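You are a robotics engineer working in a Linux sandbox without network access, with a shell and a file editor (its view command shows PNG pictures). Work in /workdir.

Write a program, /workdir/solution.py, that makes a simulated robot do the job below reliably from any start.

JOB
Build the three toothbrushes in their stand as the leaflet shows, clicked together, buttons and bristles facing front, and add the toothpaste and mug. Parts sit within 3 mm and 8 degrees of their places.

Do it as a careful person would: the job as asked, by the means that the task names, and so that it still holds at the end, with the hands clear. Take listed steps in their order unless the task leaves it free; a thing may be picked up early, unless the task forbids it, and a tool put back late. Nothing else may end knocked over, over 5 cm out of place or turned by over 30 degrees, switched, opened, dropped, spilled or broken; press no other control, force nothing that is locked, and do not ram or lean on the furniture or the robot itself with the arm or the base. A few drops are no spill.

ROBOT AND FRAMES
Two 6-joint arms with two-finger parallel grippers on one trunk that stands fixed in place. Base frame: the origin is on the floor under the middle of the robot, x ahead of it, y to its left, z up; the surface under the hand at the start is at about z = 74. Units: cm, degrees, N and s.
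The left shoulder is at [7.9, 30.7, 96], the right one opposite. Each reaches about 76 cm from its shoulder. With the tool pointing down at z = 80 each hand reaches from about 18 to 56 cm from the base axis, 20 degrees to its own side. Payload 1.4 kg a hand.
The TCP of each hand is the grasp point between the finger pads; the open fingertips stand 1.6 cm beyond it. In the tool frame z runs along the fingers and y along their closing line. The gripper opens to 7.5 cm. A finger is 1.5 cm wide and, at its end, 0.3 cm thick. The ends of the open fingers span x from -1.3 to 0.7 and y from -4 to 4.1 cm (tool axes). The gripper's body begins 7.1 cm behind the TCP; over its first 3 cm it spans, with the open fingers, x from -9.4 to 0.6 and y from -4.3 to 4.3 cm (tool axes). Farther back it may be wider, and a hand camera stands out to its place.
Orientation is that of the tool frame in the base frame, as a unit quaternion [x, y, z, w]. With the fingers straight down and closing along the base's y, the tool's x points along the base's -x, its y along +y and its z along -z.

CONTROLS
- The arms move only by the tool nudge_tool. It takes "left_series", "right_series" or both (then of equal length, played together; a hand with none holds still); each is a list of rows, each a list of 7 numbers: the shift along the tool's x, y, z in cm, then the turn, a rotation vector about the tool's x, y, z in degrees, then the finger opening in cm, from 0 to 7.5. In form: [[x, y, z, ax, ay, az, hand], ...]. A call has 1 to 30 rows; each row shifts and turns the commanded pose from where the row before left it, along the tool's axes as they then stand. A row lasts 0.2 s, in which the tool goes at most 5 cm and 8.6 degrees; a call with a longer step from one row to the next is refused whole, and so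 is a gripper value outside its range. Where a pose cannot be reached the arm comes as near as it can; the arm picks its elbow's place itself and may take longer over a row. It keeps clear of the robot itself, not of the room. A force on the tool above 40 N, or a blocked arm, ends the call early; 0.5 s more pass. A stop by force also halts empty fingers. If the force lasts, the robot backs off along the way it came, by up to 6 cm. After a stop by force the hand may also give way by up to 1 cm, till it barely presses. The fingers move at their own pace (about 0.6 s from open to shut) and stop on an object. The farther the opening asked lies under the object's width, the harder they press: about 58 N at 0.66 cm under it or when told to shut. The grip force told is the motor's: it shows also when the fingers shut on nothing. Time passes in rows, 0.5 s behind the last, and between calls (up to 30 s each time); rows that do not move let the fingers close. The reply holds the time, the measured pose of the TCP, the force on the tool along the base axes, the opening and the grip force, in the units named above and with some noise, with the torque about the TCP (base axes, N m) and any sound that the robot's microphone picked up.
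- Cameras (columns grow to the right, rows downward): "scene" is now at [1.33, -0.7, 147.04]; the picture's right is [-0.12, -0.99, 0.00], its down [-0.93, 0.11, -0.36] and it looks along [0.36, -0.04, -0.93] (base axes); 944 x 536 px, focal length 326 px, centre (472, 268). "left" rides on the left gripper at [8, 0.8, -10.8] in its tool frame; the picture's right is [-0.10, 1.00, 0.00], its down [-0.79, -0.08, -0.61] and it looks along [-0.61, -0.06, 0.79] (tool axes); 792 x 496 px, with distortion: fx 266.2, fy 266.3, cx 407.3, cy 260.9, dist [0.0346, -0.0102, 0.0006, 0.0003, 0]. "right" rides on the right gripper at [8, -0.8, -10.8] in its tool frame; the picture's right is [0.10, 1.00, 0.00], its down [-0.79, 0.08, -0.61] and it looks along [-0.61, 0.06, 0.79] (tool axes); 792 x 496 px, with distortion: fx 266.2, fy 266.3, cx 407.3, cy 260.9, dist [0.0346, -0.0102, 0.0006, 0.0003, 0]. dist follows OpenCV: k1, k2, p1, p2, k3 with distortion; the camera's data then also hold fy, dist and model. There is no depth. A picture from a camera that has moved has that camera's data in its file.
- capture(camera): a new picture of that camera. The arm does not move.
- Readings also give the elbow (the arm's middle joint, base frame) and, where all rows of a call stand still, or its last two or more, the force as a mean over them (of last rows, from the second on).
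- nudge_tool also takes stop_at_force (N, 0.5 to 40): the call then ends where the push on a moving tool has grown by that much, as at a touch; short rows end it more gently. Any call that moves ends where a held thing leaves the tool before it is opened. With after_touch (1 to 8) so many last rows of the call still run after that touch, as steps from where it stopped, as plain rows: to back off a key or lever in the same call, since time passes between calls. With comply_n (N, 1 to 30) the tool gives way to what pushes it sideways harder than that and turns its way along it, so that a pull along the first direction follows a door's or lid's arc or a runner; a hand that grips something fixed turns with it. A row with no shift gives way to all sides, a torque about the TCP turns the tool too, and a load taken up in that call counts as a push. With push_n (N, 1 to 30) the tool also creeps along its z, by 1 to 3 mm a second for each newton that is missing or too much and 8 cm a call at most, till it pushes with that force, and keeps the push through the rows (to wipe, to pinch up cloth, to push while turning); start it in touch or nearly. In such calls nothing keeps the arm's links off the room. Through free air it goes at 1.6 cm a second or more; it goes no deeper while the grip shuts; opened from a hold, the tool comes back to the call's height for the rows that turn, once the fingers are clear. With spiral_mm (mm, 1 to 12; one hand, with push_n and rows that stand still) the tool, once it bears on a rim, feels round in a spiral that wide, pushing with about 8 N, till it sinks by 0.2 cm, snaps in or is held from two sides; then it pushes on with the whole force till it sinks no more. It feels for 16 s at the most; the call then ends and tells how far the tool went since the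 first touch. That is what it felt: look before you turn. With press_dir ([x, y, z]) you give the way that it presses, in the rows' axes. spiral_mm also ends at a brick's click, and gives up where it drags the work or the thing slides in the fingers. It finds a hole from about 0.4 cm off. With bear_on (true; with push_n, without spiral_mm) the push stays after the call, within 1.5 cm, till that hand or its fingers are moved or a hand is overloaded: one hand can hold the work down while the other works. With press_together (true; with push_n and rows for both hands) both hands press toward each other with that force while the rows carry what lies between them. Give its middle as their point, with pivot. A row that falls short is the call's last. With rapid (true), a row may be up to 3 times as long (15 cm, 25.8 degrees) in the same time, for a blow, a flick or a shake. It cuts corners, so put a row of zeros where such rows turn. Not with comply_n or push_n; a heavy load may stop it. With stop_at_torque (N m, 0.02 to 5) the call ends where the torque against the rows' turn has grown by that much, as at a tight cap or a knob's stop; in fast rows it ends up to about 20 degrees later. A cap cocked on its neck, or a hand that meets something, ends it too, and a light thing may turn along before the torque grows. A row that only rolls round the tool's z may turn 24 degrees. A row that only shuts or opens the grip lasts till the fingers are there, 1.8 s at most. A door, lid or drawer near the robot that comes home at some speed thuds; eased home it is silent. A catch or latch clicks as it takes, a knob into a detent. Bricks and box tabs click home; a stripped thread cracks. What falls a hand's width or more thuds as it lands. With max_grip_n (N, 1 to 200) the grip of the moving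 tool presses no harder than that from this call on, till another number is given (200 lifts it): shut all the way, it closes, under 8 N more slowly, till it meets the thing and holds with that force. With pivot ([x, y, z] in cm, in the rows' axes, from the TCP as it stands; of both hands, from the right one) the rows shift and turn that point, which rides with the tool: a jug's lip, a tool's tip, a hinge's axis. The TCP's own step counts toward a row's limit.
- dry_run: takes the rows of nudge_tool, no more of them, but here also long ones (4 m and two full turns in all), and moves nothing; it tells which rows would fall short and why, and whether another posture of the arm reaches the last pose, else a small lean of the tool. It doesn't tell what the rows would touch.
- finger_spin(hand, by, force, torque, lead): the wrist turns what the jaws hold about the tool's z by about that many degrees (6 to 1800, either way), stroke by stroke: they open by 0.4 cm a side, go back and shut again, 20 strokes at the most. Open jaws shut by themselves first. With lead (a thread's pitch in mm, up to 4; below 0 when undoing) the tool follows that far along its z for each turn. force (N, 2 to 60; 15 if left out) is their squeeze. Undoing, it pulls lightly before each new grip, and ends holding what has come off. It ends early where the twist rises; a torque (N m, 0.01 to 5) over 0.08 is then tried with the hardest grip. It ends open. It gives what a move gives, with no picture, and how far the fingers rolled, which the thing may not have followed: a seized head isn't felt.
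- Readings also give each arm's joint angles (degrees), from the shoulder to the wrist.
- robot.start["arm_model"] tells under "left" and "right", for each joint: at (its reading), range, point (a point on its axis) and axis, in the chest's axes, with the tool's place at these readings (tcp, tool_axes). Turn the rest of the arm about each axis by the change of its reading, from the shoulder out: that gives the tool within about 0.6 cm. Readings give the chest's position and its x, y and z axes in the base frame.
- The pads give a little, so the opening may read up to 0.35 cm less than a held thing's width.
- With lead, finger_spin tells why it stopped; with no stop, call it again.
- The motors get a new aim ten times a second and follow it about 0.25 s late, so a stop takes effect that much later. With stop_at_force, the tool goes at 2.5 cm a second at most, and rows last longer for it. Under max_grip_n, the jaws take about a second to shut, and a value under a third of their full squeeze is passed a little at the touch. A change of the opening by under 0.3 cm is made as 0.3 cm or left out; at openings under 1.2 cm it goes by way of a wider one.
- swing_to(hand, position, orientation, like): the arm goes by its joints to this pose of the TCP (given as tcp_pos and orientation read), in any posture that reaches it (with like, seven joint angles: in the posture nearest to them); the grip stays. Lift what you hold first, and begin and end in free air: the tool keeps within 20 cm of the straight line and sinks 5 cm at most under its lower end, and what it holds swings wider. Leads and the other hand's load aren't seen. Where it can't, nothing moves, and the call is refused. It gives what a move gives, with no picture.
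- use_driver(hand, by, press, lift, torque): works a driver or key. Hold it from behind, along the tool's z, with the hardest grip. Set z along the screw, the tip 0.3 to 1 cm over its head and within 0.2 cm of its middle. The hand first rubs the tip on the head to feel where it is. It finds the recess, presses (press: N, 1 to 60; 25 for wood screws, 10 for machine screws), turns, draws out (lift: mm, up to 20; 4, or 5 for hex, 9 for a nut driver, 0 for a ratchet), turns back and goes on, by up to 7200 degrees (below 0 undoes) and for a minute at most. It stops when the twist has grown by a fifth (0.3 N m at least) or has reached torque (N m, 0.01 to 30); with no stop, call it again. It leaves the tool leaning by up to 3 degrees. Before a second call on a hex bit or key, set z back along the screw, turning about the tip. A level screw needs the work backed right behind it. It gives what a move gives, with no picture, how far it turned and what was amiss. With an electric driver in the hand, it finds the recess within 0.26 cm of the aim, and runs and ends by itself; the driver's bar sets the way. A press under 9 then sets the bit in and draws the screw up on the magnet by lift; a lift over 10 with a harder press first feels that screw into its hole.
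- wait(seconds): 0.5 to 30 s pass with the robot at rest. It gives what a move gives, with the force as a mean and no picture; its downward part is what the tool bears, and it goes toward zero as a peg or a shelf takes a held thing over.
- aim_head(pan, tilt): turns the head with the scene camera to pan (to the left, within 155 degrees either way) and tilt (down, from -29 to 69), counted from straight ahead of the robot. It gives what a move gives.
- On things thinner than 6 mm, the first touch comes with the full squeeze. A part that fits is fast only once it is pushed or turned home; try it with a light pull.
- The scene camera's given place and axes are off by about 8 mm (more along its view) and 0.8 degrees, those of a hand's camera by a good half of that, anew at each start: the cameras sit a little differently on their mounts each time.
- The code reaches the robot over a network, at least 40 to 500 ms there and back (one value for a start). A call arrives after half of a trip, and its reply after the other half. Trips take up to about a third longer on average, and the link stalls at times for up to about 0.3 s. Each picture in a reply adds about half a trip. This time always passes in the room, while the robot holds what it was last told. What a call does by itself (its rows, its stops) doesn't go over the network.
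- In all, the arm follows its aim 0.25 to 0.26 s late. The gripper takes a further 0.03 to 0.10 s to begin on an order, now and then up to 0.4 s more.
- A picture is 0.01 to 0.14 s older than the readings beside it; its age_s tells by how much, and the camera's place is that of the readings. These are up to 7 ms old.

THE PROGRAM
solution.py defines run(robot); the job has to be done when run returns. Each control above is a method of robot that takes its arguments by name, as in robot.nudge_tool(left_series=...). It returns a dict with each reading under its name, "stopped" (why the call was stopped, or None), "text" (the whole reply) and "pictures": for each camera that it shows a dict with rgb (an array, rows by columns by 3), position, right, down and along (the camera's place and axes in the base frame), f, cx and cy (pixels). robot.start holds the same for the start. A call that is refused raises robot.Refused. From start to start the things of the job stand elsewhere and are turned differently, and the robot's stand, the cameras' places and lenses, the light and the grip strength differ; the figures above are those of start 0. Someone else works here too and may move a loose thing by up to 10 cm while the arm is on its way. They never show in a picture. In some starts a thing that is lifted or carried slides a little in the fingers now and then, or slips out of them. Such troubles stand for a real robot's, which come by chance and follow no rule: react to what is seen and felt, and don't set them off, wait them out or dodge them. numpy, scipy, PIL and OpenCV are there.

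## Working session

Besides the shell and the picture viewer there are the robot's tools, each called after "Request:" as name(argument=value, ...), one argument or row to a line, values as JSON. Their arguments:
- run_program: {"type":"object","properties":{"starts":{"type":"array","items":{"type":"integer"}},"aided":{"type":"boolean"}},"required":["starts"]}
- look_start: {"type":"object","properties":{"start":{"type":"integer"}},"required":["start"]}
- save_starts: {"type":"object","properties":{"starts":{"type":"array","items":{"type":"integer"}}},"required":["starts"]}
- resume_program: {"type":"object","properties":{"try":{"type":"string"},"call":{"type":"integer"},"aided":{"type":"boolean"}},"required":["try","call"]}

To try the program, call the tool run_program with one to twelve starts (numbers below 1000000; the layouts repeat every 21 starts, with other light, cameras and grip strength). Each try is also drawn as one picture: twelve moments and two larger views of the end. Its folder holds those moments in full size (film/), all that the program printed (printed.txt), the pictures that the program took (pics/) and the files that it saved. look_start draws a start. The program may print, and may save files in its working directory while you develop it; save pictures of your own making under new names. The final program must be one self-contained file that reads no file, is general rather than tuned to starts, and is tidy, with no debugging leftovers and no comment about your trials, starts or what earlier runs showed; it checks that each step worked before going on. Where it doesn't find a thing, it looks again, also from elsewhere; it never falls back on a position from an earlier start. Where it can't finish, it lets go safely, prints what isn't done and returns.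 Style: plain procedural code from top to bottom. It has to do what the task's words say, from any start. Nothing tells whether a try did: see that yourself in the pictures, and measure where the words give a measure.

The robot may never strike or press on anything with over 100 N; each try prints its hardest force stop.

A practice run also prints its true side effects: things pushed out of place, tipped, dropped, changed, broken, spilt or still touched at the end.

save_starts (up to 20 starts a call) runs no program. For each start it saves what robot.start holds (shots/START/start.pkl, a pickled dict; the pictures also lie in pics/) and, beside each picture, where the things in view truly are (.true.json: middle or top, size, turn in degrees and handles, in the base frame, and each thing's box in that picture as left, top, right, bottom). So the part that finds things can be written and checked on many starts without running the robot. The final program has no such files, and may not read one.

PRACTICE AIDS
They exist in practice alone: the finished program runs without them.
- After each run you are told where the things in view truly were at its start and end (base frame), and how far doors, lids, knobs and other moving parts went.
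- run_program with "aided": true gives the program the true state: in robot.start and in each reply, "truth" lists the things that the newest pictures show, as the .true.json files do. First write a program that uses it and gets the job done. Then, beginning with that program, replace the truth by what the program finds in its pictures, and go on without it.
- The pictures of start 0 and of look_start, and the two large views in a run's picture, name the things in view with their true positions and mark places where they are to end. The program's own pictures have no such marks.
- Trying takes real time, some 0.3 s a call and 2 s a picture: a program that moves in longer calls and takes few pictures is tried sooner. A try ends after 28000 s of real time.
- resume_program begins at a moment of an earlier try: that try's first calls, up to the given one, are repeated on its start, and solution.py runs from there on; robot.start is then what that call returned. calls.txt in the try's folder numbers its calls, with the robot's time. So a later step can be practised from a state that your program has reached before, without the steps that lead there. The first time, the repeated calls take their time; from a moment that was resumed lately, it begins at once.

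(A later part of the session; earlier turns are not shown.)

```bash
cd /workdir/dev; cat src/50_scene.py src/60_plan.py src/61_legs.py
```

```text
# ---------------------------------------------------------------- finding things

def new_thing(kind, colour, pose=None):
    shape = stand_shape() if kind == "stand" else part_shape(kind, colour)
    return dict(zip(HANDLING, PARTS.get(kind, ())), kind=kind, colour=colour, shape=shape, pose=pose,
                placed=False, pegged=kind in PEG_ROWS, tries=0, yaw_doubt=0.7 if kind in PEG_ROWS else 10)


def others(world, *left_out):
    """The things whose place is known, but for some."""
    return [thing for thing in world["things"]
            if thing["pose"] is not None and not any(thing is other for other in left_out)]


def as_blockers(things):
    return [(thing["pose"], thing["shape"]) for thing in things if thing["kind"] != "board"]


def gap_to(thing, points):
    """How far points are from a thing; below 0 inside it."""
    x, y, height, radius = SIZES[thing["kind"]]
    local = (points - thing["pose"][:3, 3]) @ thing["pose"][:3, :3]
    beside = np.hypot(np.maximum(abs(local[..., 0]) - x, 0), np.maximum(abs(local[..., 1]) - y, 0)) - radius
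    beyond = abs(local[..., 2] - height / 2) - height / 2
    return np.hypot(np.maximum(beside, 0), np.maximum(beyond, 0)) + np.minimum(np.maximum(beside, beyond), 0)


def match_patches(view, patches, height, yaws, known):
    """The pose on the table at which a pattern of (colour, x range, y range, weight) fits best."""
    grid = table_grid((10, 105), (-80, 80), 0.5, height)
    rgb = sample(view["rgb"], project(view, grid))
    for thing in known:
        rgb[gap_to(thing, grid) < 1.5] = view["wood"]
    charts = {colour: likeness(rgb, colour, view["wood"]).astype(np.float32) for colour, *_ in patches}
    best = (-1, None)
    for yaw in yaws:
        x, y, _ = np.moveaxis(carry(spin(2, -yaw), table_grid((-28, 28.1), (-28, 28.1), 0.5)), -1, 0)
        kernels = dict.fromkeys(charts, 0)
        for colour, xs, ys, weight in patches:
            inside = (x > xs[0]) & (x < xs[1]) & (y > ys[0]) & (y < ys[1])
            kernels[colour] = kernels[colour] + weight * inside / inside.sum()
        score = sum(cv2.filter2D(charts[colour], -1, kernels[colour], borderType=cv2.BORDER_CONSTANT)
                    for colour in charts)
        if score.max() > best[0]:
            best = (score.max(), upright([*grid.reshape(-1, 3)[score.argmax(), :2], TABLE], yaw))
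    return best


def find_slab(view, thing, known=()):
    """Finds the stand, the peg board or the cell block by its colour and the wood around it."""
    x, y, height, _ = SIZES[thing["kind"]]
    patches = [(thing["colour"], (-x, x), (-y, y), 0.6), ("wood", (-x, x), (y + 1, y + 3), 0.1),
               ("wood", (-x, x), (-y - 3, -y - 1), 0.1), ("wood", (x + 1, x + 3), (-y, y), 0.1),
               ("wood", (-x - 3, -x - 1), (-y, y), 0.1)]
    score, pose = match_patches(view, patches, TABLE + height, range(0, 180, 4), known)
    fits = [fit(view, thing["shape"], pose @ spin(2, turn), [1.5, 1.5, 0.02, 0.02, 0.02, 3], 1.5) for turn in (0, 180)]
    best = max(fits, key=lambda result: result["share"])
    return best["pose"] if score > 0.55 else None


def find_leaflet(view, known):
    patches = [("white", (-20, 20), (0, 9), 0.5), ("wood", (-20, 20), (-2.5, 0), 0.3),
               ("wood", (-25, -22), (-1, 3), 0.1), ("wood", (22, 25), (-1, 3), 0.1)]
    score, pose = match_patches(view, patches, TABLE, range(-130, -49, 2), known)
    return pose @ spin(0, -LEAFLET_LEAN) if score > 0.6 else None


def find_table(view):
    """The corners (x, y) of the table's top."""
    grid = table_grid((10, 115), (-100, 100), 0.5)
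    pixels = project(view, grid)
    wood = (likeness(sample(view["rgb"], pixels), "wood", view["wood"]) > 0.5) & in_picture(view, pixels)
    wood = cv2.morphologyEx(wood.astype(np.uint8), cv2.MORPH_OPEN, np.ones((7, 7)))
    labels = cv2.connectedComponents(wood)[1]
    middle = labels[(abs(grid[..., 1]) < 45) & (labels > 0)]
    return np.percentile(grid[labels == np.bincount(middle).argmax()][:, :2], [0.5, 99.5], axis=0)


def on_table(world, places, margin):
    """Whether places lie that far inside the table's edge and not behind the leaflet."""
    places = np.asarray(places)
    inside = ((places[..., :2] > world["table"][0] + margin) & (places[..., :2] < world["table"][1] - margin)).all(-1)
    if world["leaflet"]["pose"] is not None:
        foot = world["leaflet"]["pose"] @ spin(0, LEAFLET_LEAN)
        local = (places - foot[:3, 3]) @ foot[:3, :3]
        inside &= (abs(local[..., 0]) > 21 + margin + 0.25 * local[..., 1]) | (local[..., 1] < -margin)
    return inside


def colour_along(view, pose, heights, colour):
    """How well a colour is seen along a pose's axis."""
    pixels = project(view, carry(pose, np.outer(np.linspace(*heights, 8), [0, 0, 1])))
    return likeness(sample(view["rgb"], pixels[None]), colour, view["wood"]).mean()


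def find_pegged(world, view):
    """Finds which motor unit and which brush head stands on which peg of the board."""
    board = world["board"]["pose"]
    parts = [thing for thing in world["things"] if thing["pegged"]]
    options = []
    for turn in (0, 180):
        poses, total = [], 0
        for thing in parts:
            pegs = [board @ spin(2, turn) @ shift([x, PEG_ROWS[thing["kind"]], BOARD_TOP]) for x in (-6.5, 0, 6.5)]
            heights = (5, 8) if thing["kind"] == "motor" else (0.5, 3)
            scores = [colour_along(view, peg, heights, thing["colour"]) for peg in pegs]
            poses.append(pegs[np.argmax(scores)] if max(scores) > 0.15 else None)
            total += max(scores)
        options.append((total, poses))
    for thing, pose in zip(parts, max(options, key=lambda option: option[0])[1]):
        thing["pose"] = pose


def lying(thing, place, heading):
    """The pose of a thing that lies on its side, its middle over a place and its top toward heading."""
    _, _, length, radius = SIZES[thing["kind"]]
    return upright([*place[:2], place[2] + radius], heading) @ spin(1, 90) @ shift([0, 0, -length / 2])


def patches_of(world, view, thing):
    """The middles of the patches of a thing's colour that no known thing accounts for."""
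    mask = (likeness(view["rgb"], thing["colour"], view["wood"]) > 0.4).astype(np.uint8)
    for other in others(world, thing):
        for piece in other["shape"]:
            corners = carry(other["pose"], piece["points"])
            if piece["colour"] == thing["colour"] and (carry(inv(view["pose"]), corners)[:, 2] > 1).all():
                hull = cv2.convexHull(project(view, corners).round().astype(np.int32))
                cv2.fillConvexPoly(mask, hull, 0)
                cv2.polylines(mask, [hull], True, 0, 5)
    _, _, stats, middles = cv2.connectedComponentsWithStats(mask)
    order = [number for number in np.argsort(-stats[:, 4]) if number and stats[number, 4] >= 8]
    return [middles[number] for number in order if on_table(world, point_at(view, middles[number], TABLE + 5), -2)][:6]


def find_loose(world, view, thing, blockers=()):
    """Looks for a part all over a picture, upright or on its side. Returns its pose or None."""
    blockers = [*blockers, *as_blockers(others(world, thing))]
    _, _, length, radius = SIZES[thing["kind"]]
    middle = np.mean([piece["middle"][2] for piece in thing["shape"] if piece["colour"] == thing["colour"]])
    guesses = []
    for pixel in patches_of(world, view, thing):
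        place = point_at(view, pixel, TABLE + middle) - [0, 0, middle]
        poses = [upright(place, yaw) for yaw in range(0, 360, 30 if thing["kind"] in TURN_PERIOD else 360)]
        place = point_at(view, pixel, TABLE + radius) - [0, 0, radius]
        poses += [lying(thing, place, heading) @ shift([0, 0, length / 2 - middle]) for heading in range(0, 360, 20)]
        for pose in poses:
            line = outline(view, thing["shape"], pose, blockers, 1.5)
            if len(line["points"]) >= 8 and on_table(world, pose[:3, 3], -1.5):
                reach = int(1.5 * view["focal"][0] / norm(place - view["pose"][:3, 3])) + 1
                score = sweep(view, line, reach, 1 + reach // 8, 1 + reach / 12)[1]
                guesses.append((score * min(1, len(line["points"]) / 25) ** 0.5 + 0.08 * (tilt_of(pose) < 1), pose))
    if not guesses:
        return None
    score, pose = max(guesses, key=lambda guess: guess[0])
    if score < 0.3:
        return None
    level = shift(carry(pose, [[0, 0, middle]])[0])
    return fit(view, thing["shape"], pose, [1.5, 1.5, 0.02, 0.02, 0.02, 10], 1.5, blockers, level)["pose"]


def scene_view(world):
    picture = world["robot"].capture(camera="scene")["pictures"]["scene"]
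    view = make_view(picture, world["scene_error"] @ camera_pose(picture))
    view["wood"] = wood_colour(view)
    return view


def first_survey(world, view):
    """Finds the table and everything on it."""
    stand = world["stand"]
    stand["pose"] = find_slab(view, stand)
    if stand["pose"] is None:
        return
    seen = fit(view, stand["shape"], stand["pose"], [1, 1, 1, 0.5, 0.5, 1], 0.5)["pose"]
    stand["pose"] = upright([*seen[:2, 3], TABLE], yaw_of(seen))
    world["scene_error"] = stand["pose"] @ inv(seen)
    view["pose"] = world["scene_error"] @ view["pose"]
    world["table"] = find_table(view)
    world["leaflet"]["pose"] = find_leaflet(view, [stand])
    for name in ("board", "block"):
        world[name]["pose"] = find_slab(view, world[name], [stand])
    if world["board"]["pose"] is not None:
        find_pegged(world, view)
    for thing in world["parts"][::-1]:
        if thing["pose"] is None:
            thing["pose"] = find_loose(world, view, thing)


def new_world(robot):
    parts = [new_thing(kind, "green" if kind == "battery" else colour) | dict(hole=colour)
             for kind in ("sleeve", "battery", "motor", "head") for colour in BRUSH_HOLES]
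    parts += [new_thing("mug", "yellow"), new_thing("tube", "blue")]
    fixed = dict(stand=new_thing("stand", "white"), board=new_thing("board", "grey"),
                 block=new_thing("block", "grey"), leaflet=new_thing("leaflet", "white"))
    return dict(fixed, robot=robot, parts=parts, things=[*fixed.values(), *parts], scene_error=np.eye(4))
# ---------------------------------------------------------------- planning

def hand_balls(opening):
    """Balls (x, y, z, radius) that fill the hand and its camera, in the tool frame."""
    balls = []
    for z, back, thickness, count in ((1.3, -1.0, 0.6, 2), (0.4, -1.7, 0.6, 3), (-0.6, -2.5, 0.7, 3),
                                      (-1.8, -3.8, 1.2, 4), (-3.2, -5.2, 2.0, 4), (-4.7, -6.8, 2.5, 4),
                                      (-6.3, -8.5, 2.7, 5)):
        for share in np.linspace(0, 1, count):
            radius = max(thickness * (1 - 0.45 * share) / 2, 0.3)
            x = (0.55 - radius) * (1 - share) + (back + radius) * share
            balls += [(x, side * (opening / 2 + radius), z, radius) for side in (1, -1)]
    balls += [(x, y, -8.8, 1.9) for x in (-7.8, -5.5, -3.3, -1.0) for y in (-3.1, -1, 1, 3.1)]
    balls += [(-4.4, 0, z, 3.4) for z in (-12.5, -16, -19.5)]
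    return np.array(balls + [(8, 0, -10.9, 2.3), (5.5, 0, -12, 1.6), (3, 0, -12.8, 1.5), (0.5, 0, -13, 1.5)])


def load_balls(arm):
    thing, held = arm["load"]
    x, y, length, radius = SIZES[thing["kind"]]
    radius += max(x, y)
    heights = np.linspace(radius * 0.6, length - radius * 0.6, 7)
    return np.c_[carry(held, np.outer(heights, [0, 0, 1])), np.full(7, radius)]


def clearance(arm, joints, balls, things):
    """For each set of joint readings, how far the arm stays from the table, the trunk and the things."""
    elbow, knuckle, wrist, tool = base_error(arm, arm["model"]) @ links(arm["hand"], joints + arm["model"][:6])
    limbs = [knuckle + share * (elbow - knuckle) for share in (0, 0.2, 0.4)] + [(knuckle + wrist) / 2]
    points = np.concatenate([carry(tool @ motion(arm["model"][12:]), balls[:, :3]),
                             np.stack(limbs, 1)[..., :3, 3]], axis=1)
    gaps = np.minimum(points[..., 2] - TABLE, norm(points[..., :2], axis=-1) - TRUNK_RADIUS)
    for thing in things:
        gaps = np.minimum(gaps, gap_to(thing, points))
    return (gaps - np.r_[balls[:, 3], [4.5] * 4]).min(1)


def raised(joints, degrees):
    """The arm swung up from the shoulder, the hand keeping its pitch as far as it can."""
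    return np.clip(joints + degrees * np.array([0, -1, 0, 1, 0, 0]), JOINT_RANGE[0] + 2, JOINT_RANGE[1] - 2)


def route(world, arm, goal, opening):
    """The corners of the lowest way to a set of joint readings that keeps clear of everything."""
    balls = hand_balls(max(opening, arm["width"]))
    things = others(world)
    if arm["load"]:
        balls, things = np.r_[balls, load_balls(arm)], others(world, arm["load"][0])
    lifts = (0, 4, 8, 13, 19, 26, 34, 44)
    best = (-np.inf, None)
    for first, last in sorted(((a, b) for a in lifts for b in lifts), key=sum):
        corners = [raised(arm["joints"], first), raised(goal, last), goal]
        path = np.r_[[arm["joints"]], fill_in(arm["hand"], [arm["joints"], *corners], 1.5)]
        gaps = clearance(arm, path, balls, things)
        places = links(arm["hand"], path)[3][:, :3, 3]
        wanted = np.minimum(gaps[0] + 0.3 * norm(places[:, :2] - places[0, :2], axis=1),
                            gaps[-1] + 0.3 * norm(places[:, :2] - places[-1, :2], axis=1))
        spare = (gaps - np.minimum(wanted, 3.0)).min()
        if spare > -0.4:
            return corners
        if spare > best[0]:
            best = (spare, corners)
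    return best[1]
def grip_width(thing, turn):
    """How wide a part is between the fingers when the hand comes at it from this turn."""
    return thing["width"] + (thing["kind"] == "tube") * 3.2 * abs(np.sin(np.radians(turn)))


def standing_grips(thing):
    """The ways to hold a standing part, in its own frame.

    Each has a turn (the hand's heading from the part's x axis), a pitch, the tool's pose, a pose
    clear of the part to come from and an opening. A flat hand holds with its very tips.
    """
    _, _, height, radius = SIZES[thing["kind"]]
    turns = {"tube": (0, 180, 90, -90), "head": (-90, 90)}.get(thing["kind"], range(-180, 180, 15))
    turn, pitch = np.reshape(np.meshgrid(turns, PITCHES), (2, -1))
    tool = hand_pose([0, 0, thing["grip"]], turn, pitch) @ shift(np.outer(ramp(pitch, 44, 54), [0, 0, -0.9]))
    clear = np.where(pitch[:, None, None] < 50, lifted(tool, height - thing["grip"] + 2.8),
                     lifted(tool, 1.5) @ shift([0, 0, -radius - 3.5]))
    return dict(turn=turn, pitch=pitch, tool=tool, clear=clear, opening=np.minimum(grip_width(thing, turn) + 1.8, 7.3))


def base_of(world, thing):
    """The part that a part goes into or onto, or None."""
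    return next((other for other in world["parts"]
                 if other["kind"] == GOES_ON.get(thing["kind"]) and other["hole"] == thing["hole"]), None)


def grip_costs(world, thing, poses, grips, rise, left_out=None):
    """How awkward it is to hold a part at poses and lift it, by (pose, arm, grip); infinite if impossible."""
    tools, things = poses[:, None] @ grips["tool"], others(world, thing, left_out)
    pitches = np.degrees(np.arcsin(-tools[..., 2, 0]))
    costs = np.full((len(poses), 2, len(grips["tool"])), np.inf)
    for number, arm in enumerate(world["arms"].values()):
        joints, clear = joints_for(arm, tools), joints_for(arm, poses[:, None] @ grips["clear"])
        room = np.min([joint_room(joints), joint_room(clear), joint_room(joints_for(arm, lifted(tools, rise)))], 0)
        gaps = np.full(room.shape, -1.0)
        for opening in set(grips["opening"]):
            chosen, balls = (room > 3) & (grips["opening"] == opening), hand_balls(opening)
            gaps[chosen] = np.minimum(clearance(arm, joints[chosen], balls, things),
                                      clearance(arm, clear[chosen], balls, things) - 0.4)
        cost = (3 * np.maximum(1.3 - gaps, 0) ** 2 + 3 * np.maximum(1 - room / 16, 0) ** 2
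                + ((pitches - 20) / 28) ** 2 + (joints[..., 4] / 70) ** 2 + (joints[..., 5] / 130) ** 2)
        costs[:, number] = np.where(gaps > 0.1, cost, np.inf)
    return costs


def seat_of(world, thing):
    """The pose in which a part is to end."""
    hole = {"mug": MUG_HOLE, "tube": TUBE_HOLE}.get(thing["kind"]) or BRUSH_HOLES[thing["hole"]]
    return world["stand"]["pose"] @ shift([*hole, thing["home"]])


def free_spots(world, thing):
    """Places on the table where a part can be set down, well away from everything."""
    places = table_grid((26, 63), (-48, 49), 6.0).reshape(-1, 3)
    gaps = np.min([gap_to(other, places + [0, 0, 0.5]) for other in others(world, thing)], axis=0)
    return places[on_table(world, places, 6) & (gaps > SIZES[thing["kind"]][3] + 3.5)]


def end_costs(world, thing, grips):
    """The costs of the grips where a part stands and at its seat, and the turns it may have there."""
    spins = spin(2, np.arange(0, 360, TURN_PERIOD.get(thing["kind"], 15)))
    goals = lifted(seat_of(world, thing), thing["release"] - thing["home"]) @ spins
    take = grip_costs(world, thing, thing["pose"][None], grips, 2.5)[0]
    put = grip_costs(world, thing, goals, grips, thing["hover"] + 0.8 - thing["release"], base_of(world, thing))
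    return take, put, spins


def cheapest(world, total, grips):
    """The leg with the least of costs given by (goal, arm, grip), or None."""
    goal, arm, grip = np.unravel_index(total.argmin(), total.shape)
    if np.isinf(total.min()):
        return None
    return dict({name: values[grip] for name, values in grips.items()},
                arm=list(world["arms"].values())[arm], goal=goal, cost=total.min())


def plan_leg(world, thing):
    """The next carry of a standing part: to its seat, or to a spot for a new grip. None if there is no way."""
    grips = standing_grips(thing)
    take, put, spins = end_costs(world, thing, grips)
    spots = upright(free_spots(world, thing)[:, None], np.arange(0, 360, 15)).reshape(-1, 4, 4)
    if (take + put).min() > take.min() + put.min() + RELAY_COST and len(spots):
        rest = grip_costs(world, thing, spots, grips, 2.5)
        onward = put.min(0)
        for _ in range(2):
            stay = (rest + onward).min((1, 2), keepdims=True) + RELAY_COST
            onward = np.minimum(onward, (rest + stay).min(0))
        put = np.r_[put, rest + stay]
    leg = cheapest(world, take + put, grips)
    if leg and leg["goal"] < len(spins):
        return dict(leg, spin=spins[leg["goal"]], spot=None)
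    return leg and dict(leg, spot=spots[leg["goal"] - len(spins)])


def best_order(world, parts):
    """The cost and the order in which standing parts are least in each other's way."""
    options = [(np.inf if parts else 0, [])]
    for thing in parts:
        take, put, _ = end_costs(world, thing, standing_grips(thing))
        cost = min((take + put).min(), take.min() + put.min() + 1.5 * RELAY_COST, 100)
        pose, thing["pose"] = thing["pose"], seat_of(world, thing)
        later, order = best_order(world, [other for other in parts if other is not thing])
        thing["pose"] = pose
        options.append((cost + later, [thing, *order]))
    return min(options, key=lambda option: option[0])
```

```bash
cd /workdir/dev; cat src/70_sight.py src/75_survey.py src/90_run.py
```

```text
# ---------------------------------------------------------------- the hands' cameras

def travel(world, arm, goal, opening=None, settle=False):
    """Moves to a set of joint readings, over whatever is in the way."""
    opening = arm["opening"] if opening is None else opening
    return glide(arm, route(world, arm, goal, opening), 3.0 if arm["load"] else 4.0, opening, settle)


def park(world, arm):
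    if abs(arm["joints"] - PARKED[arm["hand"]]).max() > 4:
        travel(world, arm, PARKED[arm["hand"]])


def look(arm):
    """A picture of a hand's camera, placed by the arm's model."""
    picture = arm["robot"].capture(camera=arm["hand"])["pictures"][arm["hand"]]
    arm["joints"] = solve_joints(arm["hand"], camera_pose(picture) @ inv(arm["told_mount"]))
    view = make_view(picture, tool_at(arm) @ arm["mount"])
    view.update(wood=arm["wood"], tool=tool_at(arm), hand=[(tool_at(arm), hand_shape(arm["width"]))])
    return view


def camera_spread(arm, joints):
    """How unsure the model leaves the camera's pose, along the camera's axes."""
    camera = tool_at(arm, joints) @ arm["mount"]
    rows = slopes(lambda model: step_between(camera, tool_at(arm, joints, model) @ arm["mount"]), arm["model"])[1]
    return np.sqrt(((rows @ arm["doubt"]) * rows).sum(-1))


def see_stand(world, arm, view, blockers=()):
    """Fits the stand to a hand's picture. Each good fit is kept for the arm's model."""
    stand = world["stand"]
    blockers = [*view["hand"], *blockers, *as_blockers(thing for thing in world["parts"] if thing["pose"] is not None)]
    spread = 1.5 * camera_spread(arm, arm["joints"]) + np.repeat([0.3, 0.5], 3)
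    search = spread[:2].max() + np.radians(spread[3:5].max()) * norm(stand["pose"][:3, 3] - view["pose"][:3, 3])
    best = dict(share=0)
    for depth, roll in ((0, 0), (0, 1), (0, -1), (1, 0), (-1, 0), (1, 1), (-1, -1), (1, -1), (-1, 1)):
        guess = view["pose"] @ motion(spread * [0, 0, depth, 0, 0, roll]) @ inv(view["pose"]) @ stand["pose"]
        seen = fit(view, stand["shape"], guess, spread, search, blockers, view["pose"])
        best = max(best, seen, key=lambda result: result["share"])
        if best["share"] > 0.72:
            break
    if best["share"] < 0.5 or best["count"] < 40:
        return None
    scatter = inv(best["firm"] + np.diag(0.1 / spread ** 2)) + np.diag(np.repeat([0.06, 0.12], 3) ** 2)
    camera = stand["pose"] @ inv(best["pose"]) @ view["pose"]
    arm["sights"].append((arm["joints"], camera, np.linalg.cholesky(inv(scatter)).T))
    return best["pose"]


def refit_model(arm):
    """Fits the arm's errors to all the pictures of the stand that its camera has taken."""
    joints, cameras, weights = map(np.array, zip(*arm["sights"]))

    def misses(model):
        steps = step_between(cameras, tool_at(arm, joints, model) @ arm["mount"])
        return np.r_[np.einsum("nij,nj->ni", weights, steps).ravel(), model / MODEL_SPREAD]

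    solution = least_squares(misses, arm["model"], loss="soft_l1", f_scale=2)
    arm["model"], arm["doubt"] = solution.x, inv(solution.jac.T @ solution.jac)


def refit_mount(arm, views):
    """Finds where the camera sits on the hand, from the fingers in its pictures."""
    for search in (1.3, 0):
        firm, pull = np.diag([6.0] * 3), 6.0 * (arm["mount"] - arm["told_mount"])[:3, 3]
        for view in views:
            seen = fit(dict(view, pose=arm["mount"]), view["hand"][0][1], np.eye(4), [1] * 3 + [0.001] * 3, search)
            if seen["share"] > 0.7:
                firm, pull = firm + seen["firm"][:3, :3], pull + seen["firm"][:3, :3] @ seen["pose"][:3, 3]
        arm["mount"] = shift(-np.linalg.solve(firm, pull)) @ arm["mount"]


def outlooks(arm, target, points):
    """Joint readings, over the arm's part of the table, at which its camera has the points in view."""
    side = SIDE[arm["hand"]]
    heading, reach, height, turn, pitch = np.reshape(np.meshgrid(
        range(-60, 21, 16), (26, 34, 42, 50, 58), (88, 94, 100, 106), (-40, -20, 0, 20, 40), (0, 15, 30, 45)), (5, -1))
    angle = np.radians(side * heading)
    places = np.c_[ARM_BASE[arm["hand"]][:2] + reach[:, None] * np.c_[np.cos(angle), np.sin(angle)], height]
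    tools = hand_pose(places, np.degrees(np.arctan2(*(target[:2] - places[:, :2]).T[::-1])) + turn, pitch)
    local = carry(inv(tools @ arm["mount"]), points)
    across, down = np.moveaxis(local[..., :2] / np.maximum(local[..., 2:], 0.01), -1, 0)
    in_view = (abs(across) < 1.2) & (down > -0.8) & (down < -0.05 + 0.3 * np.maximum(abs(across) - 0.3, 0))
    joints = joints_for(arm, tools)
    chosen = (joint_room(joints) > 12) & (abs(joints[:, 0]) < 62) & (in_view.mean(1) > 0.75)
    return joints[chosen], norm(local[chosen], axis=-1).mean(1)


def calibrate(world, arm):
    """Looks at the stand from several sides, to learn where this arm's hand and camera truly are."""
    stand, views, woods = world["stand"]["pose"], [], []
    points = carry(stand, box(np.linspace(-16, 16, 5), (-4, 4), (STAND_TOP,)))
    for number in range(12):
        joints, distances = outlooks(arm, stand[:3, 3], points)
        spread = camera_spread(arm, joints)
        doubt = norm(spread * np.repeat([1, 0.25], 3), axis=1)
        spare = clearance(arm, joints, hand_balls(7.5), others(world)) - 2.5 - 1.5 * doubt
        worth = np.log(doubt) - distances / (50 if arm["sights"] else 10) + 3 * np.minimum(spare, 0)
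        for view in views:
            worth -= np.exp(-(norm(joints - view["joints"], axis=1) / 25) ** 2)
        travel(world, arm, joints[worth.argmax()], (5.5, 2.5)[number % 2])
        view = look(arm)
        woods.append(wood_colour(view))
        view["joints"], view["wood"] = arm["joints"], np.nanmedian(woods, axis=0)
        arm["wood"] = view["wood"]
        views.append(view)
        if see_stand(world, arm, view) is not None:
            refit_model(arm)
        if len(arm["sights"]) >= 7:
            break
    if len(arm["sights"]) < 4:
        return False
    refit_mount(arm, views)
    refit_model(arm)
    return True
# ---------------------------------------------------------------- keeping track of things

def arm_shape(arm):
    """A generous hull of an arm, as a blocker of the head's view."""
    elbow, knuckle, wrist, _ = base_error(arm, arm["model"]) @ links(arm["hand"], arm["joints"] + arm["model"][:6])
    cube, tool = box(*[(-5, 5)] * 3), tool_at(arm)
    spots = [ARM_BASE[arm["hand"]], elbow[:3, 3], knuckle[:3, 3], wrist[:3, 3], carry(tool, [[-4.4, 0, -10]])[0]]
    hulls = [np.r_[start + cube, end + cube] for start, end in zip(spots, spots[1:])]
    hulls.append(carry(tool, np.r_[box((-2, 2), (-5, 5), (2.5,)), box((-10, 12), (-6, 6), (-14, -7))]))
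    return np.eye(4), [solid(points, None, False) for points in hulls]


def move_slab(world, slab, pose):
    """Gives the stand or the board a new pose, along with the parts on it."""
    for thing in world["parts"]:
        if thing["pose"] is not None and thing[{"stand": "placed", "board": "pegged"}[slab["kind"]]]:
            thing["pose"] = pose @ inv(slab["pose"]) @ thing["pose"]
    slab["pose"] = pose


def gone(world, view, thing, blockers):
    """Whether the head's picture has a thing's place in plain view, and the thing isn't there."""
    whole = outline(view, thing["shape"], thing["pose"], (), 1.5)
    line = outline(view, thing["shape"], thing["pose"], [*blockers, *as_blockers(others(world, thing))], 1.5)
    if len(line["points"]) < max(8, 0.7 * len(whole["points"])):
        return False
    return sweep(view, line, 4, 1, 1.2)[1] < 0.22


def relocate(world, view, thing, blockers):
    """Looks for a part that isn't where it was."""
    pose = find_loose(world, view, thing, blockers)
    if pose is not None:
        thing.update(pose=pose, placed=False, pegged=False)
    return pose is not None


def survey(world):
    """Checks with the head's camera that everything is still in its place. Returns whether it is."""
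    view, arms = scene_view(world), list(world["arms"].values())
    blockers = [arm_shape(arm) for arm in arms]
    held = [arm["load"][0] for arm in arms if arm["load"]]
    lost = [thing for thing in others(world, world["leaflet"], *held)
            if not thing["placed"] and gone(world, view, thing, blockers)]
    if not lost:
        return True
    for arm in arms:
        park(world, arm)
    view, blockers = scene_view(world), [arm_shape(arm) for arm in arms]
    for thing in lost:
        if thing["kind"] in PARTS:
            if gone(world, view, thing, blockers):
                relocate(world, view, thing, blockers)
        elif (pose := find_slab(view, thing, others(world, thing, *world["parts"]))) is not None:
            if thing["kind"] == "block":
                thing["pose"] = pose
            else:
                turn = wrap(yaw_of(pose) - yaw_of(thing["pose"]), 180)
                move_slab(world, thing, upright(pose[:3, 3], yaw_of(thing["pose"]) + turn))
    return False


def search(world, missing):
    """Looks for parts whose place is unknown: with the head, then with the hands from several sides."""
    arms = list(world["arms"].values())
    for arm in arms:
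        park(world, arm)
    view, blockers = scene_view(world), [arm_shape(arm) for arm in arms]
    missing = [thing for thing in missing if not relocate(world, view, thing, blockers)]
    for arm in arms:
        for x, y, turn in ((46, 46, -35), (44, 2, 35), (30, 30, -75), (52, 22, 0)):
            if not missing:
                break
            side = SIDE[arm["hand"]]
            travel(world, arm, joints_for(arm, hand_pose([x, side * y, TABLE + 27], side * turn, 10)), 7.5)
            view = look(arm)
            missing = [thing for thing in missing if not relocate(world, view, thing, view["hand"])]
        park(world, arm)
# ---------------------------------------------------------------- the job

def run(robot):
    world = new_world(robot)
    world["arms"] = {hand: new_arm(robot, hand) for hand in SIDE}
    for hand, arm in world["arms"].items():
        glide(arm, [PARKED[hand]])
    robot.aim_head(pan=0, tilt=55)
    first_survey(world, scene_view(world))
    for arm in world["arms"].values():
        calibrate(world, arm)
        park(world, arm)
    for kinds in STEPS:
        while True:
            survey(world)
            todo = [thing for thing in world["parts"] if thing["kind"] in kinds and not thing["placed"] and thing["tries"] < 6
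                    and (base_of(world, thing) or dict(placed=True))["placed"]]
            missing = [thing for thing in world["parts"] if thing["pose"] is None and thing["tries"] < 6]
            if missing:
                search(world, missing)
                for thing in missing:
                    thing["tries"] += 3 * (thing["pose"] is None)
            if not todo:
                break
            for thing in todo:
                if thing["pose"] is not None and tilt_of(thing["pose"]) > 45:
                    thing["tries"] = 9
            todo = [thing for thing in todo if thing["pose"] is not None and thing["tries"] < 6]
            if not todo:
                continue
            thing = best_order(world, todo)[1][0]
            leg = plan_leg(world, thing)
            thing["tries"] += 1 if leg else 9
            if leg:
                do_leg(world, thing, leg)
    for arm in world["arms"].values():
        park(world, arm)
    print("not done:", [(thing["kind"], thing["colour"]) for thing in world["parts"] if not thing["placed"]])
```

```bash
cd /workdir/dev; cat src/80_work.py; cat build.py log.py hooks.py restore.py x3.py x4.py
```

```text
# ---------------------------------------------------------------- taking a part

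def see_part(world, view, thing, search):
    """Fits a part that stands or lies near its known pose to a hand's picture. Returns whether it is there."""
    blockers = [*view["hand"], *as_blockers(others(world, thing))]
    yaw = thing["yaw_doubt"] if thing["kind"] in TURN_PERIOD else 0.01
    spread = np.array([search / 3, search / 3, 0.12, 0.3, 0.3, yaw])
    starts = [(0, 0), (0, search), (-1.5 * yaw, search), (1.5 * yaw, search)][:4 if yaw > 5 else 2]
    seen = max((fit(view, thing["shape"], thing["pose"] @ spin(2, turn), spread, reach, blockers) for turn, reach in starts),
               key=lambda result: result["share"])
    if seen["share"] < 0.55 or not shows_colour(view, thing, seen):
        return False
    thing.update(pose=seen["pose"], yaw_doubt=min(yaw, 1 + 2 * inv(seen["firm"] + np.diag(spread ** -2))[5, 5] ** 0.5))
    return True


def shows_colour(view, thing, seen):
    """Whether a part's colour fills the outline that was fitted for it."""
    line = seen["line"]
    inner = (line["pixels"] - 3 * line["normals"])[line["colours"] == thing["colour"]]
    return len(inner) > 0 and likeness(sample(view["rgb"], inner[None]), thing["colour"], view["wood"]).mean() > 0.3


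def see_board(world, view):
    """Sharpens the board's turn, which its parts share."""
    board = world["board"]
    seen = fit(view, board["shape"], board["pose"], [0.7, 0.7, 0.2, 0.3, 0.3, 2], 1.5,
               [*view["hand"], *as_blockers(others(world, board))])
    if seen["share"] > 0.5 and seen["count"] > 50:
        board["pose"] = upright([*seen["pose"][:2, 3], TABLE], yaw_of(seen["pose"]))
        for thing in world["parts"]:
            if thing["pegged"] and thing["pose"] is not None:
                pegs = [board["pose"] @ shift([x, y, BOARD_TOP]) for x in (-6.5, 0, 6.5) for y in PEG_ROWS.values()]
                peg = min(pegs, key=lambda pose: norm(pose[:3, 3] - thing["pose"][:3, 3]))
                thing["pose"] = peg @ spin(2, 180 * round((yaw_of(thing["pose"]) - yaw_of(peg)) / 180))


def see_load(arm, view, blockers=()):
    """Measures how a part sits in the hand. Returns its pose in the tool frame, or None if it isn't there."""
    thing, held = arm["load"]
    if arm["width"] < 0.4:
        return None
    blockers = [*view["hand"], (view["tool"], shadow_shape(arm["width"])), *blockers]
    frame = view["tool"] @ held @ shift([0, 0, thing["grip"]]) @ spin(2, yaw_of(inv(held) @ spin(2, 90)) - 90)
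    yaw = 1 if thing["kind"] in ("motor", "tube") else 0.01
    firm, loose = (fit(view, thing["shape"], view["tool"] @ held, spread, search, blockers, frame) for spread, search in
                   (([0.05, 0.15, 0.06, 2, 0.4, yaw], 0.6), ([0.1, 0.15, 0.6, 2, 3, yaw], 1.5)))
    seen = loose if loose["share"] > firm["share"] + 0.1 else firm
    return inv(view["tool"]) @ (seen["pose"] if seen["share"] > 0.4 else view["tool"] @ held)


def take(world, thing, leg):
    """Grips a part and lifts it. Returns whether it is in the hand."""
    arm, expected = leg["arm"], thing["pose"]
    travel(world, arm, joints_for(arm, expected @ leg["clear"]), leg["opening"], settle=True)
    view = look(arm)
    if thing["pegged"]:
        see_board(world, view)
    if not see_part(world, view, thing, 2.0):
        if not relocate(world, view, thing, view["hand"]):
            thing["pose"] = None
        return False
    if norm(thing["pose"][:3, 3] - expected[:3, 3]) > 2:
        return False
    way = [thing["pose"] @ leg["clear"]]
    for _ in range(3):
        slide(arm, [*way, thing["pose"] @ leg["tool"]])
        view, way = look(arm), []
        there = see_part(world, view, thing, 0.6)
        miss = step_between(thing["pose"] @ leg["tool"], view["tool"])
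        if not there or (norm(miss[:3]) < 0.25 and norm(miss[3:]) < 3):
            break
    if there:
        set_fingers(arm, 0, thing["force"])
        if abs(arm["width"] + 0.1 - grip_width(thing, leg["turn"])) < 0.45:
            held = inv(view["tool"]) @ thing["pose"]
            arm["load"] = (thing, shift([0, -carry(held, [[0, 0, thing["grip"]]])[0, 1], 0]) @ held)
            thing["pegged"] = False
            slide(arm, [lifted(tool_at(arm), 2.5)], 1.0, False)
            held = see_load(arm, look(arm))
            if held is not None:
                arm["load"] = (thing, held)
                return True
            thing["pose"] = None
    let_go(arm, leg)
    return False


def let_go(arm, leg):
    """Opens the fingers and draws the hand clear of the part."""
    play(arm, [arm["aim"]] * 3, leg["opening"])
    arm["load"] = None
    slide(arm, [tool_at(arm) @ inv(leg["tool"]) @ leg["clear"]], 1.5, False)


# ---------------------------------------------------------------- putting a part in its place

def see_seat(world, arm, view):
    """Where the held part's seat is as a hand's picture shows it, by the stand and the part below; or None."""
    thing, held = arm["load"]
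    stand, base = world["stand"], base_of(world, thing)
    blockers = [*view["hand"], (view["tool"] @ held, thing["shape"])]
    seen = fit(view, stand["shape"], stand["pose"], [0.3, 0.3, 0.2, 0.3, 0.3, 0.4], 1.0,
               [*blockers, *as_blockers(others(world, thing, stand))], view["tool"])
    if seen["share"] < 0.55:
        return None
    move_slab(world, stand, seen["pose"])
    seat = seat_of(world, thing)
    if base is not None:
        pose = seat_of(world, base)
        seen = fit(view, base["shape"], pose, [0.07, 0.07, 0.04, 0.4, 0.4, 1], 0.3,
                   [*blockers, *as_blockers(others(world, thing, base))], pose @ shift([0, 0, HOLE_FLOOR - base["home"]]))
        if seen["share"] > 0.6:
            top = [0, 0, thing["rim"] - base["home"], 1]
            seat = shift(((seen["pose"] - pose) @ top)[:3]) @ seat
    return seat


def foot_over(arm, seat):
    """The held part's foot beside its seat's axis (x, y) and over the table (z)."""
    thing, held = arm["load"]
    return (inv(seat) @ tool_at(arm) @ held)[:3, 3] + [0, 0, thing["home"]]


def tool_for(arm, seat, height):
    """The tool's pose that has the held part's foot on its seat's axis at a height over the table."""
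    thing, held = arm["load"]
    return seat @ shift([0, 0, height - thing["home"]]) @ inv(held)


def line_up(world, arm, turn):
    """Brings the held part close over its seat. Returns the seat's pose, or None if part or stand are gone."""
    thing, seats = arm["load"][0], []
    for number in range(2):
        view = look(arm)
        held = see_load(arm, view, as_blockers(other for other in world["parts"] if other["placed"]))
        if held is None:
            return None
        arm["load"] = (thing, held)
        seat = see_seat(world, arm, view)
        if seat is None:
            return None
        seats.append(seat @ turn)
        if number == 0:
            slide(arm, [tool_for(arm, seats[0], thing["hover"])])
    return seats[1] @ motion(0.4 * step_between(seats[1], seats[0]))


def press_home(arm, seat):
    """Pushes the held part straight down, harder each time, until it snaps in. Returns whether it did."""
    thing = arm["load"][0]
    start, home = arm["aim"], joints_for(arm, tool_for(arm, seat, thing["home"])) + arm["lag"]
    aims = [start + min(force / 12, 1) * (home - start) + give(arm, force) for force in range(0, 44, 2)]
    for top in (8, 11, 13, 15, 17, 19, 21):
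        first = 1 if top == 8 else 5
        reply = play(arm, [*aims[first:top + 1], aims[top], *aims[top:3:-2], aims[4]])
        if "snap" in reply["text"] or reply["stopped"]:
            break
    if not reply["stopped"]:
        play(arm, np.linspace(arm["aim"], home if "snap" in reply["text"] else start, 7)[1:])
    return "snap" in reply["text"]


def feel_in(arm, seat, offsets):
    """Lowers the held part at one spot after another. Returns the seat's pose where it goes in, or None."""
    thing = arm["load"][0]
    heading = spin(2, yaw_of(tool_at(arm) @ FINGERS_DOWN))
    for offset in offsets:
        guess = shift(heading[:3, :2] @ offset) @ seat
        slide(arm, [lifted(tool_at(arm), thing["hover"] - foot_over(arm, seat)[2]), tool_for(arm, guess, thing["hover"])])
        sink(arm, tool_for(arm, guess, thing["rim"] - 0.3), 1.5)
        foot = foot_over(arm, seat)
        if foot[2] < thing["rim"] - 0.3 and norm(foot[:2]) < 0.8:
            return seat @ shift([*foot[:2] / 2, 0])
    return None


def insert(world, thing, leg):
    """Carries the held part to its seat and puts it in. Returns whether it is home."""
    arm = leg["arm"]
    travel(world, arm, joints_for(arm, tool_for(arm, seat_of(world, thing) @ leg["spin"], thing["hover"] + 1.3)), settle=True)
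    for offsets in FEELS:
        seat = line_up(world, arm, leg["spin"])
        if seat is None:
            return False
        found = feel_in(arm, seat, offsets)
        if found is not None and thing["kind"] in PEG_ROWS:
            if press_home(arm, found):
                return True
        elif found is not None:
            sink(arm, tool_for(arm, found, thing["release"]), 0.5)
            if foot_over(arm, seat)[2] < thing["release"] + 0.55:
                return True
        slide(arm, [lifted(tool_at(arm), thing["hover"] + 1 - foot_over(arm, seat)[2])], 1.0)
    return False


def set_down(world, arm, spot):
    """Stands the held part on the table."""
    thing, held = arm["load"]
    travel(world, arm, joints_for(arm, lifted(spot, 2.0) @ inv(held)), settle=True)
    held = see_load(arm, look(arm))
    if held is None:
        return False
    slide(arm, [lifted(spot, 0.6) @ inv(held)])
    sink(arm, lifted(spot, -0.25) @ inv(held))
    pose = tool_at(arm) @ held
    thing.update(pose=upright([*pose[:2, 3], TABLE], yaw_of(pose)), yaw_doubt=2)
    return True


def spare_spot(world, thing, leg):
    """A free spot on the table that the hand reaches with its present grip, or None."""
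    spots = upright(free_spots(world, thing)[:, None], np.arange(0, 360, 15)).reshape(-1, 4, 4)
    grip = {name: np.array([leg[name]]) for name in ("tool", "clear", "opening")}
    costs = grip_costs(world, thing, spots, grip, 2.5)[:, list(SIDE).index(leg["arm"]["hand"]), 0]
    costs += norm(spots[:, :3, 3] - tool_at(leg["arm"])[:3, 3], axis=1) / 20
    return spots[costs.argmin()] if np.isfinite(costs).any() else None


def do_leg(world, thing, leg):
    """Takes a part and brings it to its seat or to a spot on the table."""
    arm, stand = leg["arm"], world["stand"]
    for other in world["arms"].values():
        if other is not arm:
            park(world, other)
    if not take(world, thing, leg):
        return
    survey(world)
    if leg["spot"] is not None:
        down = set_down(world, arm, leg["spot"])
    else:
        thing["placed"] = False
        down = insert(world, thing, leg)
        move_slab(world, stand, upright([*stand["pose"][:2, 3], TABLE], yaw_of(stand["pose"])))
        if down:
            thing.update(placed=True, pose=seat_of(world, thing) @ leg["spin"])
        elif arm["width"] > 0.4:
            down = set_down(world, arm, spare_spot(world, thing, leg))
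    let_go(arm, leg)
    if not down:
        thing["pose"] = None
import glob,sys,os
os.chdir('/workdir/dev')
parts=[open(f).read().strip('\n') for f in sorted(glob.glob('src/*.py'))]
text='\n\n\n'.join(parts)+'\n'
open('lib.py','w').write(text)
if len(sys.argv)>1:
    if sys.argv[1]=='final': open('../solution.py','w').write(text)
    else: open('../solution.py','w').write(text+'\n\n'+'\n\n'.join(open(f).read() for f in sys.argv[1:]))
# ---- development logging
import pickle as _pk, time as _tm, sys as _sys, traceback as _tb
np.set_printoptions(precision=2,suppress=True,linewidth=200)
LOG=[];TRUTH=[None];_F=open('notes.txt','w');_T0=_tm.time()
def note(*a): print(*a,file=_F,flush=True)
class Spy:
    def __init__(s,r): s.r=r;s.start=r.start;s.Refused=r.Refused;s.n=0;s.k=-1
    def __getattr__(s,k):
        f=getattr(s.r,k)
        def g(**kw):
            r=f(**kw);s.n+=1
            if k=='capture':
                s.k+=1;TRUTH[0]=r.get('truth');s.pic=r['pictures'][kw['camera']]
                if kw['camera']=='scene' and not hasattr(s,'saved') and TRUTH[0]: s.saved=1;_pk.dump(dict(pic=s.pic,truth=TRUTH[0]),open('scene.pkl','wb'))
            else:
                s.last=r
                extra=[l for l in r['text'].split('\n') if l and not l.startswith(('t:','stops so far','left_','right_','chest','head','left joints','right joints'))]
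                if extra or r['stopped']: note('   #',s.n,'TEXT',extra,r['stopped'])
            return r
        return g
_look=look
def look(arm):
    q=arm['joints'];v=_look(arm);R=arm['robot'];fr=_sys._getframe(1)
    LOG.append(dict(n=R.n,k=R.k,where=fr.f_code.co_name,hand=arm['hand'],pic={k:x for k,x in R.pic.items() if k!='rgb'},truth=TRUTH[0],read=q,
       arm={k:arm[k] for k in('hand','joints','aim','lag','width','opening','mount','told_mount','model','doubt','wood')},extra=dict(table=W[0].get('table'),scene_error=W[0]['scene_error'],state=[(t['pegged'],t['yaw_doubt']) for t in W[0]['things']]),load=arm['load'] and (arm['load'][0]['kind'],arm['load'][0]['colour'],arm['load'][1].copy()),
       things=[(t['kind'],t['colour'],None if t['pose'] is None else t['pose'].copy(),t['placed']) for t in W[0]['things']],fits=[]))
    v['n']=R.n;return v
_fit=fit
def fit(view,shape,pose,spread,search=0.0,blockers=(),frame=None):
    r=_fit(view,shape,pose,spread,search,blockers,frame)
    if LOG and view.get('n')==LOG[-1]['n']: LOG[-1]['fits'].append(dict(by=_sys._getframe(1).f_code.co_name,prior=pose,**{k:r[k] for k in('pose','share','count','found','blur') if k in r},**({'line':dict(pixels=r['line']['pixels'].astype(np.float32))} if 'line' in r else {})))
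    return r
W=[None];_nw=new_world
def new_world(robot): W[0]=_nw(robot);return W[0]
_run=run
def run(robot):
    try: _run(Spy(robot))
    except Exception: note(_tb.format_exc());print(_tb.format_exc()[-600:])
    finally:
        note('real',round(_tm.time()-_T0),'cpu',round(_tm.process_time()));_pk.dump(LOG,open('log.pkl','wb'))
# ---- development hooks
NAMES={'sleeve':'battery sleeve','battery':'toothbrush battery','motor':'motor unit','head':'brush head','tube':'toothpaste tube','mug':'tooth mug'}
TS=[None]
def tr(kind,p):
    T=TRUTH[0] or [];s=[t for t in T if t['name']=='toothbrush stand'];c=[t for t in T if t['name']==NAMES[kind]]
    if s: TS[0]=upright([*s[0]['centre'][:2],74],s[0]['yaw'])
    if not c or TS[0] is None or p is None: return ''
    S=W[0]['stand']['pose'];p=TS[0]@inv(upright([*S[:2,3],74],yaw_of(S)))@p;mid=carry(p,[[0,0,SIZES[kind][2]/2]])[0]
    t=min(c,key=lambda t:norm(t['centre']-mid))
    return f"|true {t['centre']-mid} z{t['foot_top_z'][0]} t{t['tilt']}"+(f" y{wrap(t['yaw']-yaw_of(p),TURN_PERIOD[kind]):.0f}" if kind in TURN_PERIOD else '')
def nm(t): return t['kind']+'.'+t.get('hole',t['colour'])[0]
def sh(k=1): return ' '.join(f"{f['share']:.2f}" for f in LOG[-1]['fits'][-k:])
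def hook(name,after=None,before=None):
    f=globals()[name]
    def g(*a,**k):
        b=before(*a) if before else None;r=f(*a,**k)
        if after: after(r,b,*a)
        return r
    globals()[name]=g
R=lambda:W[0]['robot']
hook('do_leg',lambda r,b,w,t,l:note('  END placed',t['placed']),lambda w,t,l:note('==',nm(t),l['arm']['hand'],'turn',l['turn'],'pitch',l['pitch'],f"cost {l['cost']:.1f}",'relay '+str(l['spot'][:2,3]) if l['spot'] is not None else '','call',R().n))
hook('see_part',lambda r,b,w,v,t,s:note('  see',R().n,r,sh(),step_between(b,t['pose'])[[0,1,2,5]],tr(t['kind'],t['pose'])),lambda w,v,t,s:t['pose'])
hook('see_board',lambda r,b,w,v:note('  board',sh(),step_between(b,w['board']['pose'])[[0,1,5]]),lambda w,v:w['board']['pose'])
def _sl(r,b,a,v,*_):
    t,h=a['load']
    if r is None: return note('  LOAD GONE',R().n,a['width']) 
    F=upright([0,0,0],yaw_of(v['tool']@FINGERS_DOWN))[:3,:3].T
    note('  load',R().n,'w',a['width'],sh(2),'foot',F@(v['tool']@r-v['tool']@h)[:3,3],'rot',F@(v['tool']@h)[:3,:3]@step_between(h,r)[3:],tr(t['kind'],v['tool']@r))
hook('see_load',_sl)
hook('see_seat',lambda r,b,w,a,v:note('  seat',sh(1+(base_of(w,a['load'][0]) is not None)),None if r is None else f"stand {(w['stand']['pose']-b)[:3,3]} base {(r-seat_of(w,a['load'][0]))[:2,3]} foot {foot_over(a,r)-[0,0,a['load'][0]['rim']]}"),lambda w,a,v:w['stand']['pose'])
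def _sk(r,b,a,t,*s):
    F=upright([0,0,0],yaw_of(t@FINGERS_DOWN))[:3,:3].T;th=a['load'][0];S=seat_of(W[0],th)
    rel=lambda T:F@((T@a['load'][1])[:3,3]-S[:3,3])+[0,0,th['home']-th['rim']]
    if norm(rel(t)[:2])>3: return note('  SINK',R().n,'short',(tool_at(a)-t)[:3,3])
    x=''
    if PEEK and th['kind']=='head':
        q=a['joints'];look(a);a['joints']=q
        x=[(k['name'][:5],k['centre'],k['foot_top_z'][0],k['tilt'],k['yaw']) for k in TRUTH[0] or [] if k['name'] in ('motor unit','brush head') and norm(np.array(k['centre'][:2])-S[:2,3])<2.5]
    note('  SINK',R().n,*s,'aim',rel(t),'from',rel(b),'end',rel(tool_at(a)),x)
PEEK=False;FINAL=True
hook('sink',_sk,lambda a,*_:tool_at(a))
hook('press_home',lambda r,b,a,s:note('  PRESS',r,'calls',R().n-b,'foot',foot_over(a,s)),lambda a,s:R().n)
hook('relocate',lambda r,b,w,v,t,*_:note('  RELOCATE',R().n,nm(t),r,None if t['pose'] is None else f"{t['pose'][:3,3]} tilt {tilt_of(t['pose']):.0f}",tr(t['kind'],t['pose'])))
hook('gone',lambda r,b,w,v,t,*_:r and note('  GONE',R().n,nm(t)))
hook('search',None,lambda w,m:note('  SEARCH',[nm(t) for t in m]))
hook('take',lambda r,b,w,t,l:r or note('  TAKE FAILED width',l['arm']['width']))
hook('calibrate',lambda r,b,w,a:note('calibrated',a['hand'],r,len(a['sights']),R().n))
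_run2=run
def run(robot):
    _run2(robot)
    if TRUTH[0] and FINAL:
        r=robot.capture(camera='scene');TRUTH[0]=r['truth']
        for t in W[0]['parts']: note('FINAL',nm(t),t['placed'],tr(t['kind'],seat_of(W[0],t)))
# ---- development: restore the state of an earlier try
def restore(robot,d,n):
    L=_pk.load(open(f'/workdir/runs/{d}/log.pkl','rb'));e=[x for x in L if x['n']==n][0]
    world=new_world(robot);world['arms']={}
    for hand in SIDE:
        x=[x for x in L if x['hand']==hand and x['n']<=n][-1]
        arm=dict(dict(lag=np.zeros(6)),**x['arm'],robot=robot,sights=[],load=None)
        if hand!=e['hand']: arm.update(joints=read_joints(hand,robot.start),aim=PARKED[hand])
        world['arms'][hand]=arm
    for t,(k,c,p,placed) in zip(world['things'],e['things']): t.update(pose=p,placed=placed,pegged=t['pegged'] and not placed)
    world['table']=np.array([[20,-65],[90,65.]])
    arm=world['arms'][e['hand']]
    if 'extra' in e:
        world.update(table=e['extra']['table'],scene_error=e['extra']['scene_error'])
        for t,(p,y) in zip(world['things'],e['extra']['state']): t.update(pegged=p,yaw_doubt=y)
    if e['load']:
        t=[t for t in world['parts'] if (t['kind'],t['colour'])==e['load'][:2] and not t['placed']][0];t['pegged']=False
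        arm['load']=(t,e['load'][2])
    robot.n=n
    return world,arm
# one brush only
PEEK=True;FINAL=False
def _run(robot):
    world = new_world(robot)
    world["arms"] = {hand: new_arm(robot, hand) for hand in SIDE}
    for hand, arm in world["arms"].items():
        glide(arm, [PARKED[hand]])
    robot.aim_head(pan=0, tilt=55)
    first_survey(world, scene_view(world))
    for arm in world["arms"].values():
        calibrate(world, arm)
        park(world, arm)
    for kind in ('sleeve','battery','motor','head'):
        thing=[t for t in world['parts'] if t['kind']==kind and t['hole']=='teal'][0]
        for k in range(3):
            leg=plan_leg(world,thing)
            if leg is None: return
            do_leg(world,thing,leg)
            if thing['placed'] or thing['pose'] is None: break
        if not thing['placed']: return
CASE=('017_start47',91);FINAL=False
def _run(robot):
    world,arm=restore(robot,*CASE);thing=arm['load'][0]
    r=robot.r.dry_run(right_series=[[0,0,0,0,0,0,0]]);note(r['text'],list(r))
    r=robot.r.dry_run(right_series=[[0,0,60,0,0,0,0]]);note(r['text'])
    v=look(arm);seat=see_seat(world,arm,v)
    found=feel_in(arm,seat,FEELS[0]);start=arm['aim']
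    def tell(tag,r):
        T=tool_at(arm);note(tag,'F',r['right_wrist_force'],'foot',foot_over(arm,seat),'tilt',round(tilt_of(T@arm['load'][1]),1),'lead',(links('right',arm['aim'])[3]-links('right',arm['joints'])[3])[:3,3])
    home=joints_for(arm,tool_for(arm,found,thing['home']))+arm['lag'];last=0
    for f in (0,5,10,15,18,21,24,27,30,33,36,39):
        r=play(arm,[home+give(arm,x) for x in np.linspace(last,f,4)[1:]]);last=f;tell(f,r)
        if r['stopped']: break
    r=play(arm,[arm['aim']]*3);tell('rest',r)
    for p in (15,30):
        r=play(arm,[arm['aim']]*25,push_n=p,press_dir=(inv(tool_at(arm))[:3,:3]@[0,0,-1]).tolist(),bear_on=True);tell('push',r);note(r['text'][-700:])
        r=robot.wait(seconds=1);arm['joints']=read_joints('right',r);tell('wait',r)
        look(arm);note([(k['name'][:5],k['centre'],k['foot_top_z'][0],k['tilt'],k['yaw']) for k in TRUTH[0] or [] if k['name'] in ('motor unit','toothbrush stand')])
```

```bash
cd /workdir/runs; ls | tail -30; for d in 015* 016* 017*; do echo $d; grep -E "PRESS|TEXT" $d/notes.txt | cut -c1-260 | head -30; done
```

```text
008_start57
009_start14
009_start57
010_start21
010_start22
010_start23
010_start24
010_start25
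010_start26
010_start27
010_start28
010_start29
010_start30
010_start31
011_start32
011_start34
011_start38
012_start24
012_start39
013_start24
013_start39
014_start44
014_start46
015_start46
016_start46
017_start44
017_start45
017_start46
017_start47
018_start47
015_start46
016_start46
017_start44
017_start45
   # 61 TEXT ["left hand out of reach, approached as far as the arm can: row 6 (row 6: the arm would meet the robot's body; short by 0.5 cm and 2.0 degrees)"] None
   # 97 TEXT ['heard: snap', 'stopped in row 13 (right hand): the arm was blocked; the commanded pose is now the measured one'] stopped in row 13 (right hand): the arm was blocked; the commanded pose is now the measured one
  PRESS True calls 4 foot [-0.17 -0.07  4.73]
   # 163 TEXT ['heard: snap'] None
  PRESS True calls 2 foot [-0.   -0.07 13.49]
017_start46
   # 89 TEXT ['heard: snap'] None
  PRESS True calls 4 foot [-0.02 -0.02  4.94]
   # 127 TEXT ['heard: snap'] None
  PRESS True calls 3 foot [-0.1  -0.08 13.31]
017_start47
   # 97 TEXT ['heard: snap', 'stopped in row 12 (right hand): the arm was blocked; the commanded pose is now the measured one'] stopped in row 12 (right hand): the arm was blocked; the commanded pose is now the measured one
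  PRESS True calls 4 foot [0.02 0.06 4.63]
   # 151 TEXT ['heard: snap'] None
  PRESS True calls 4 foot [-0.01  0.1  13.5 ]
```

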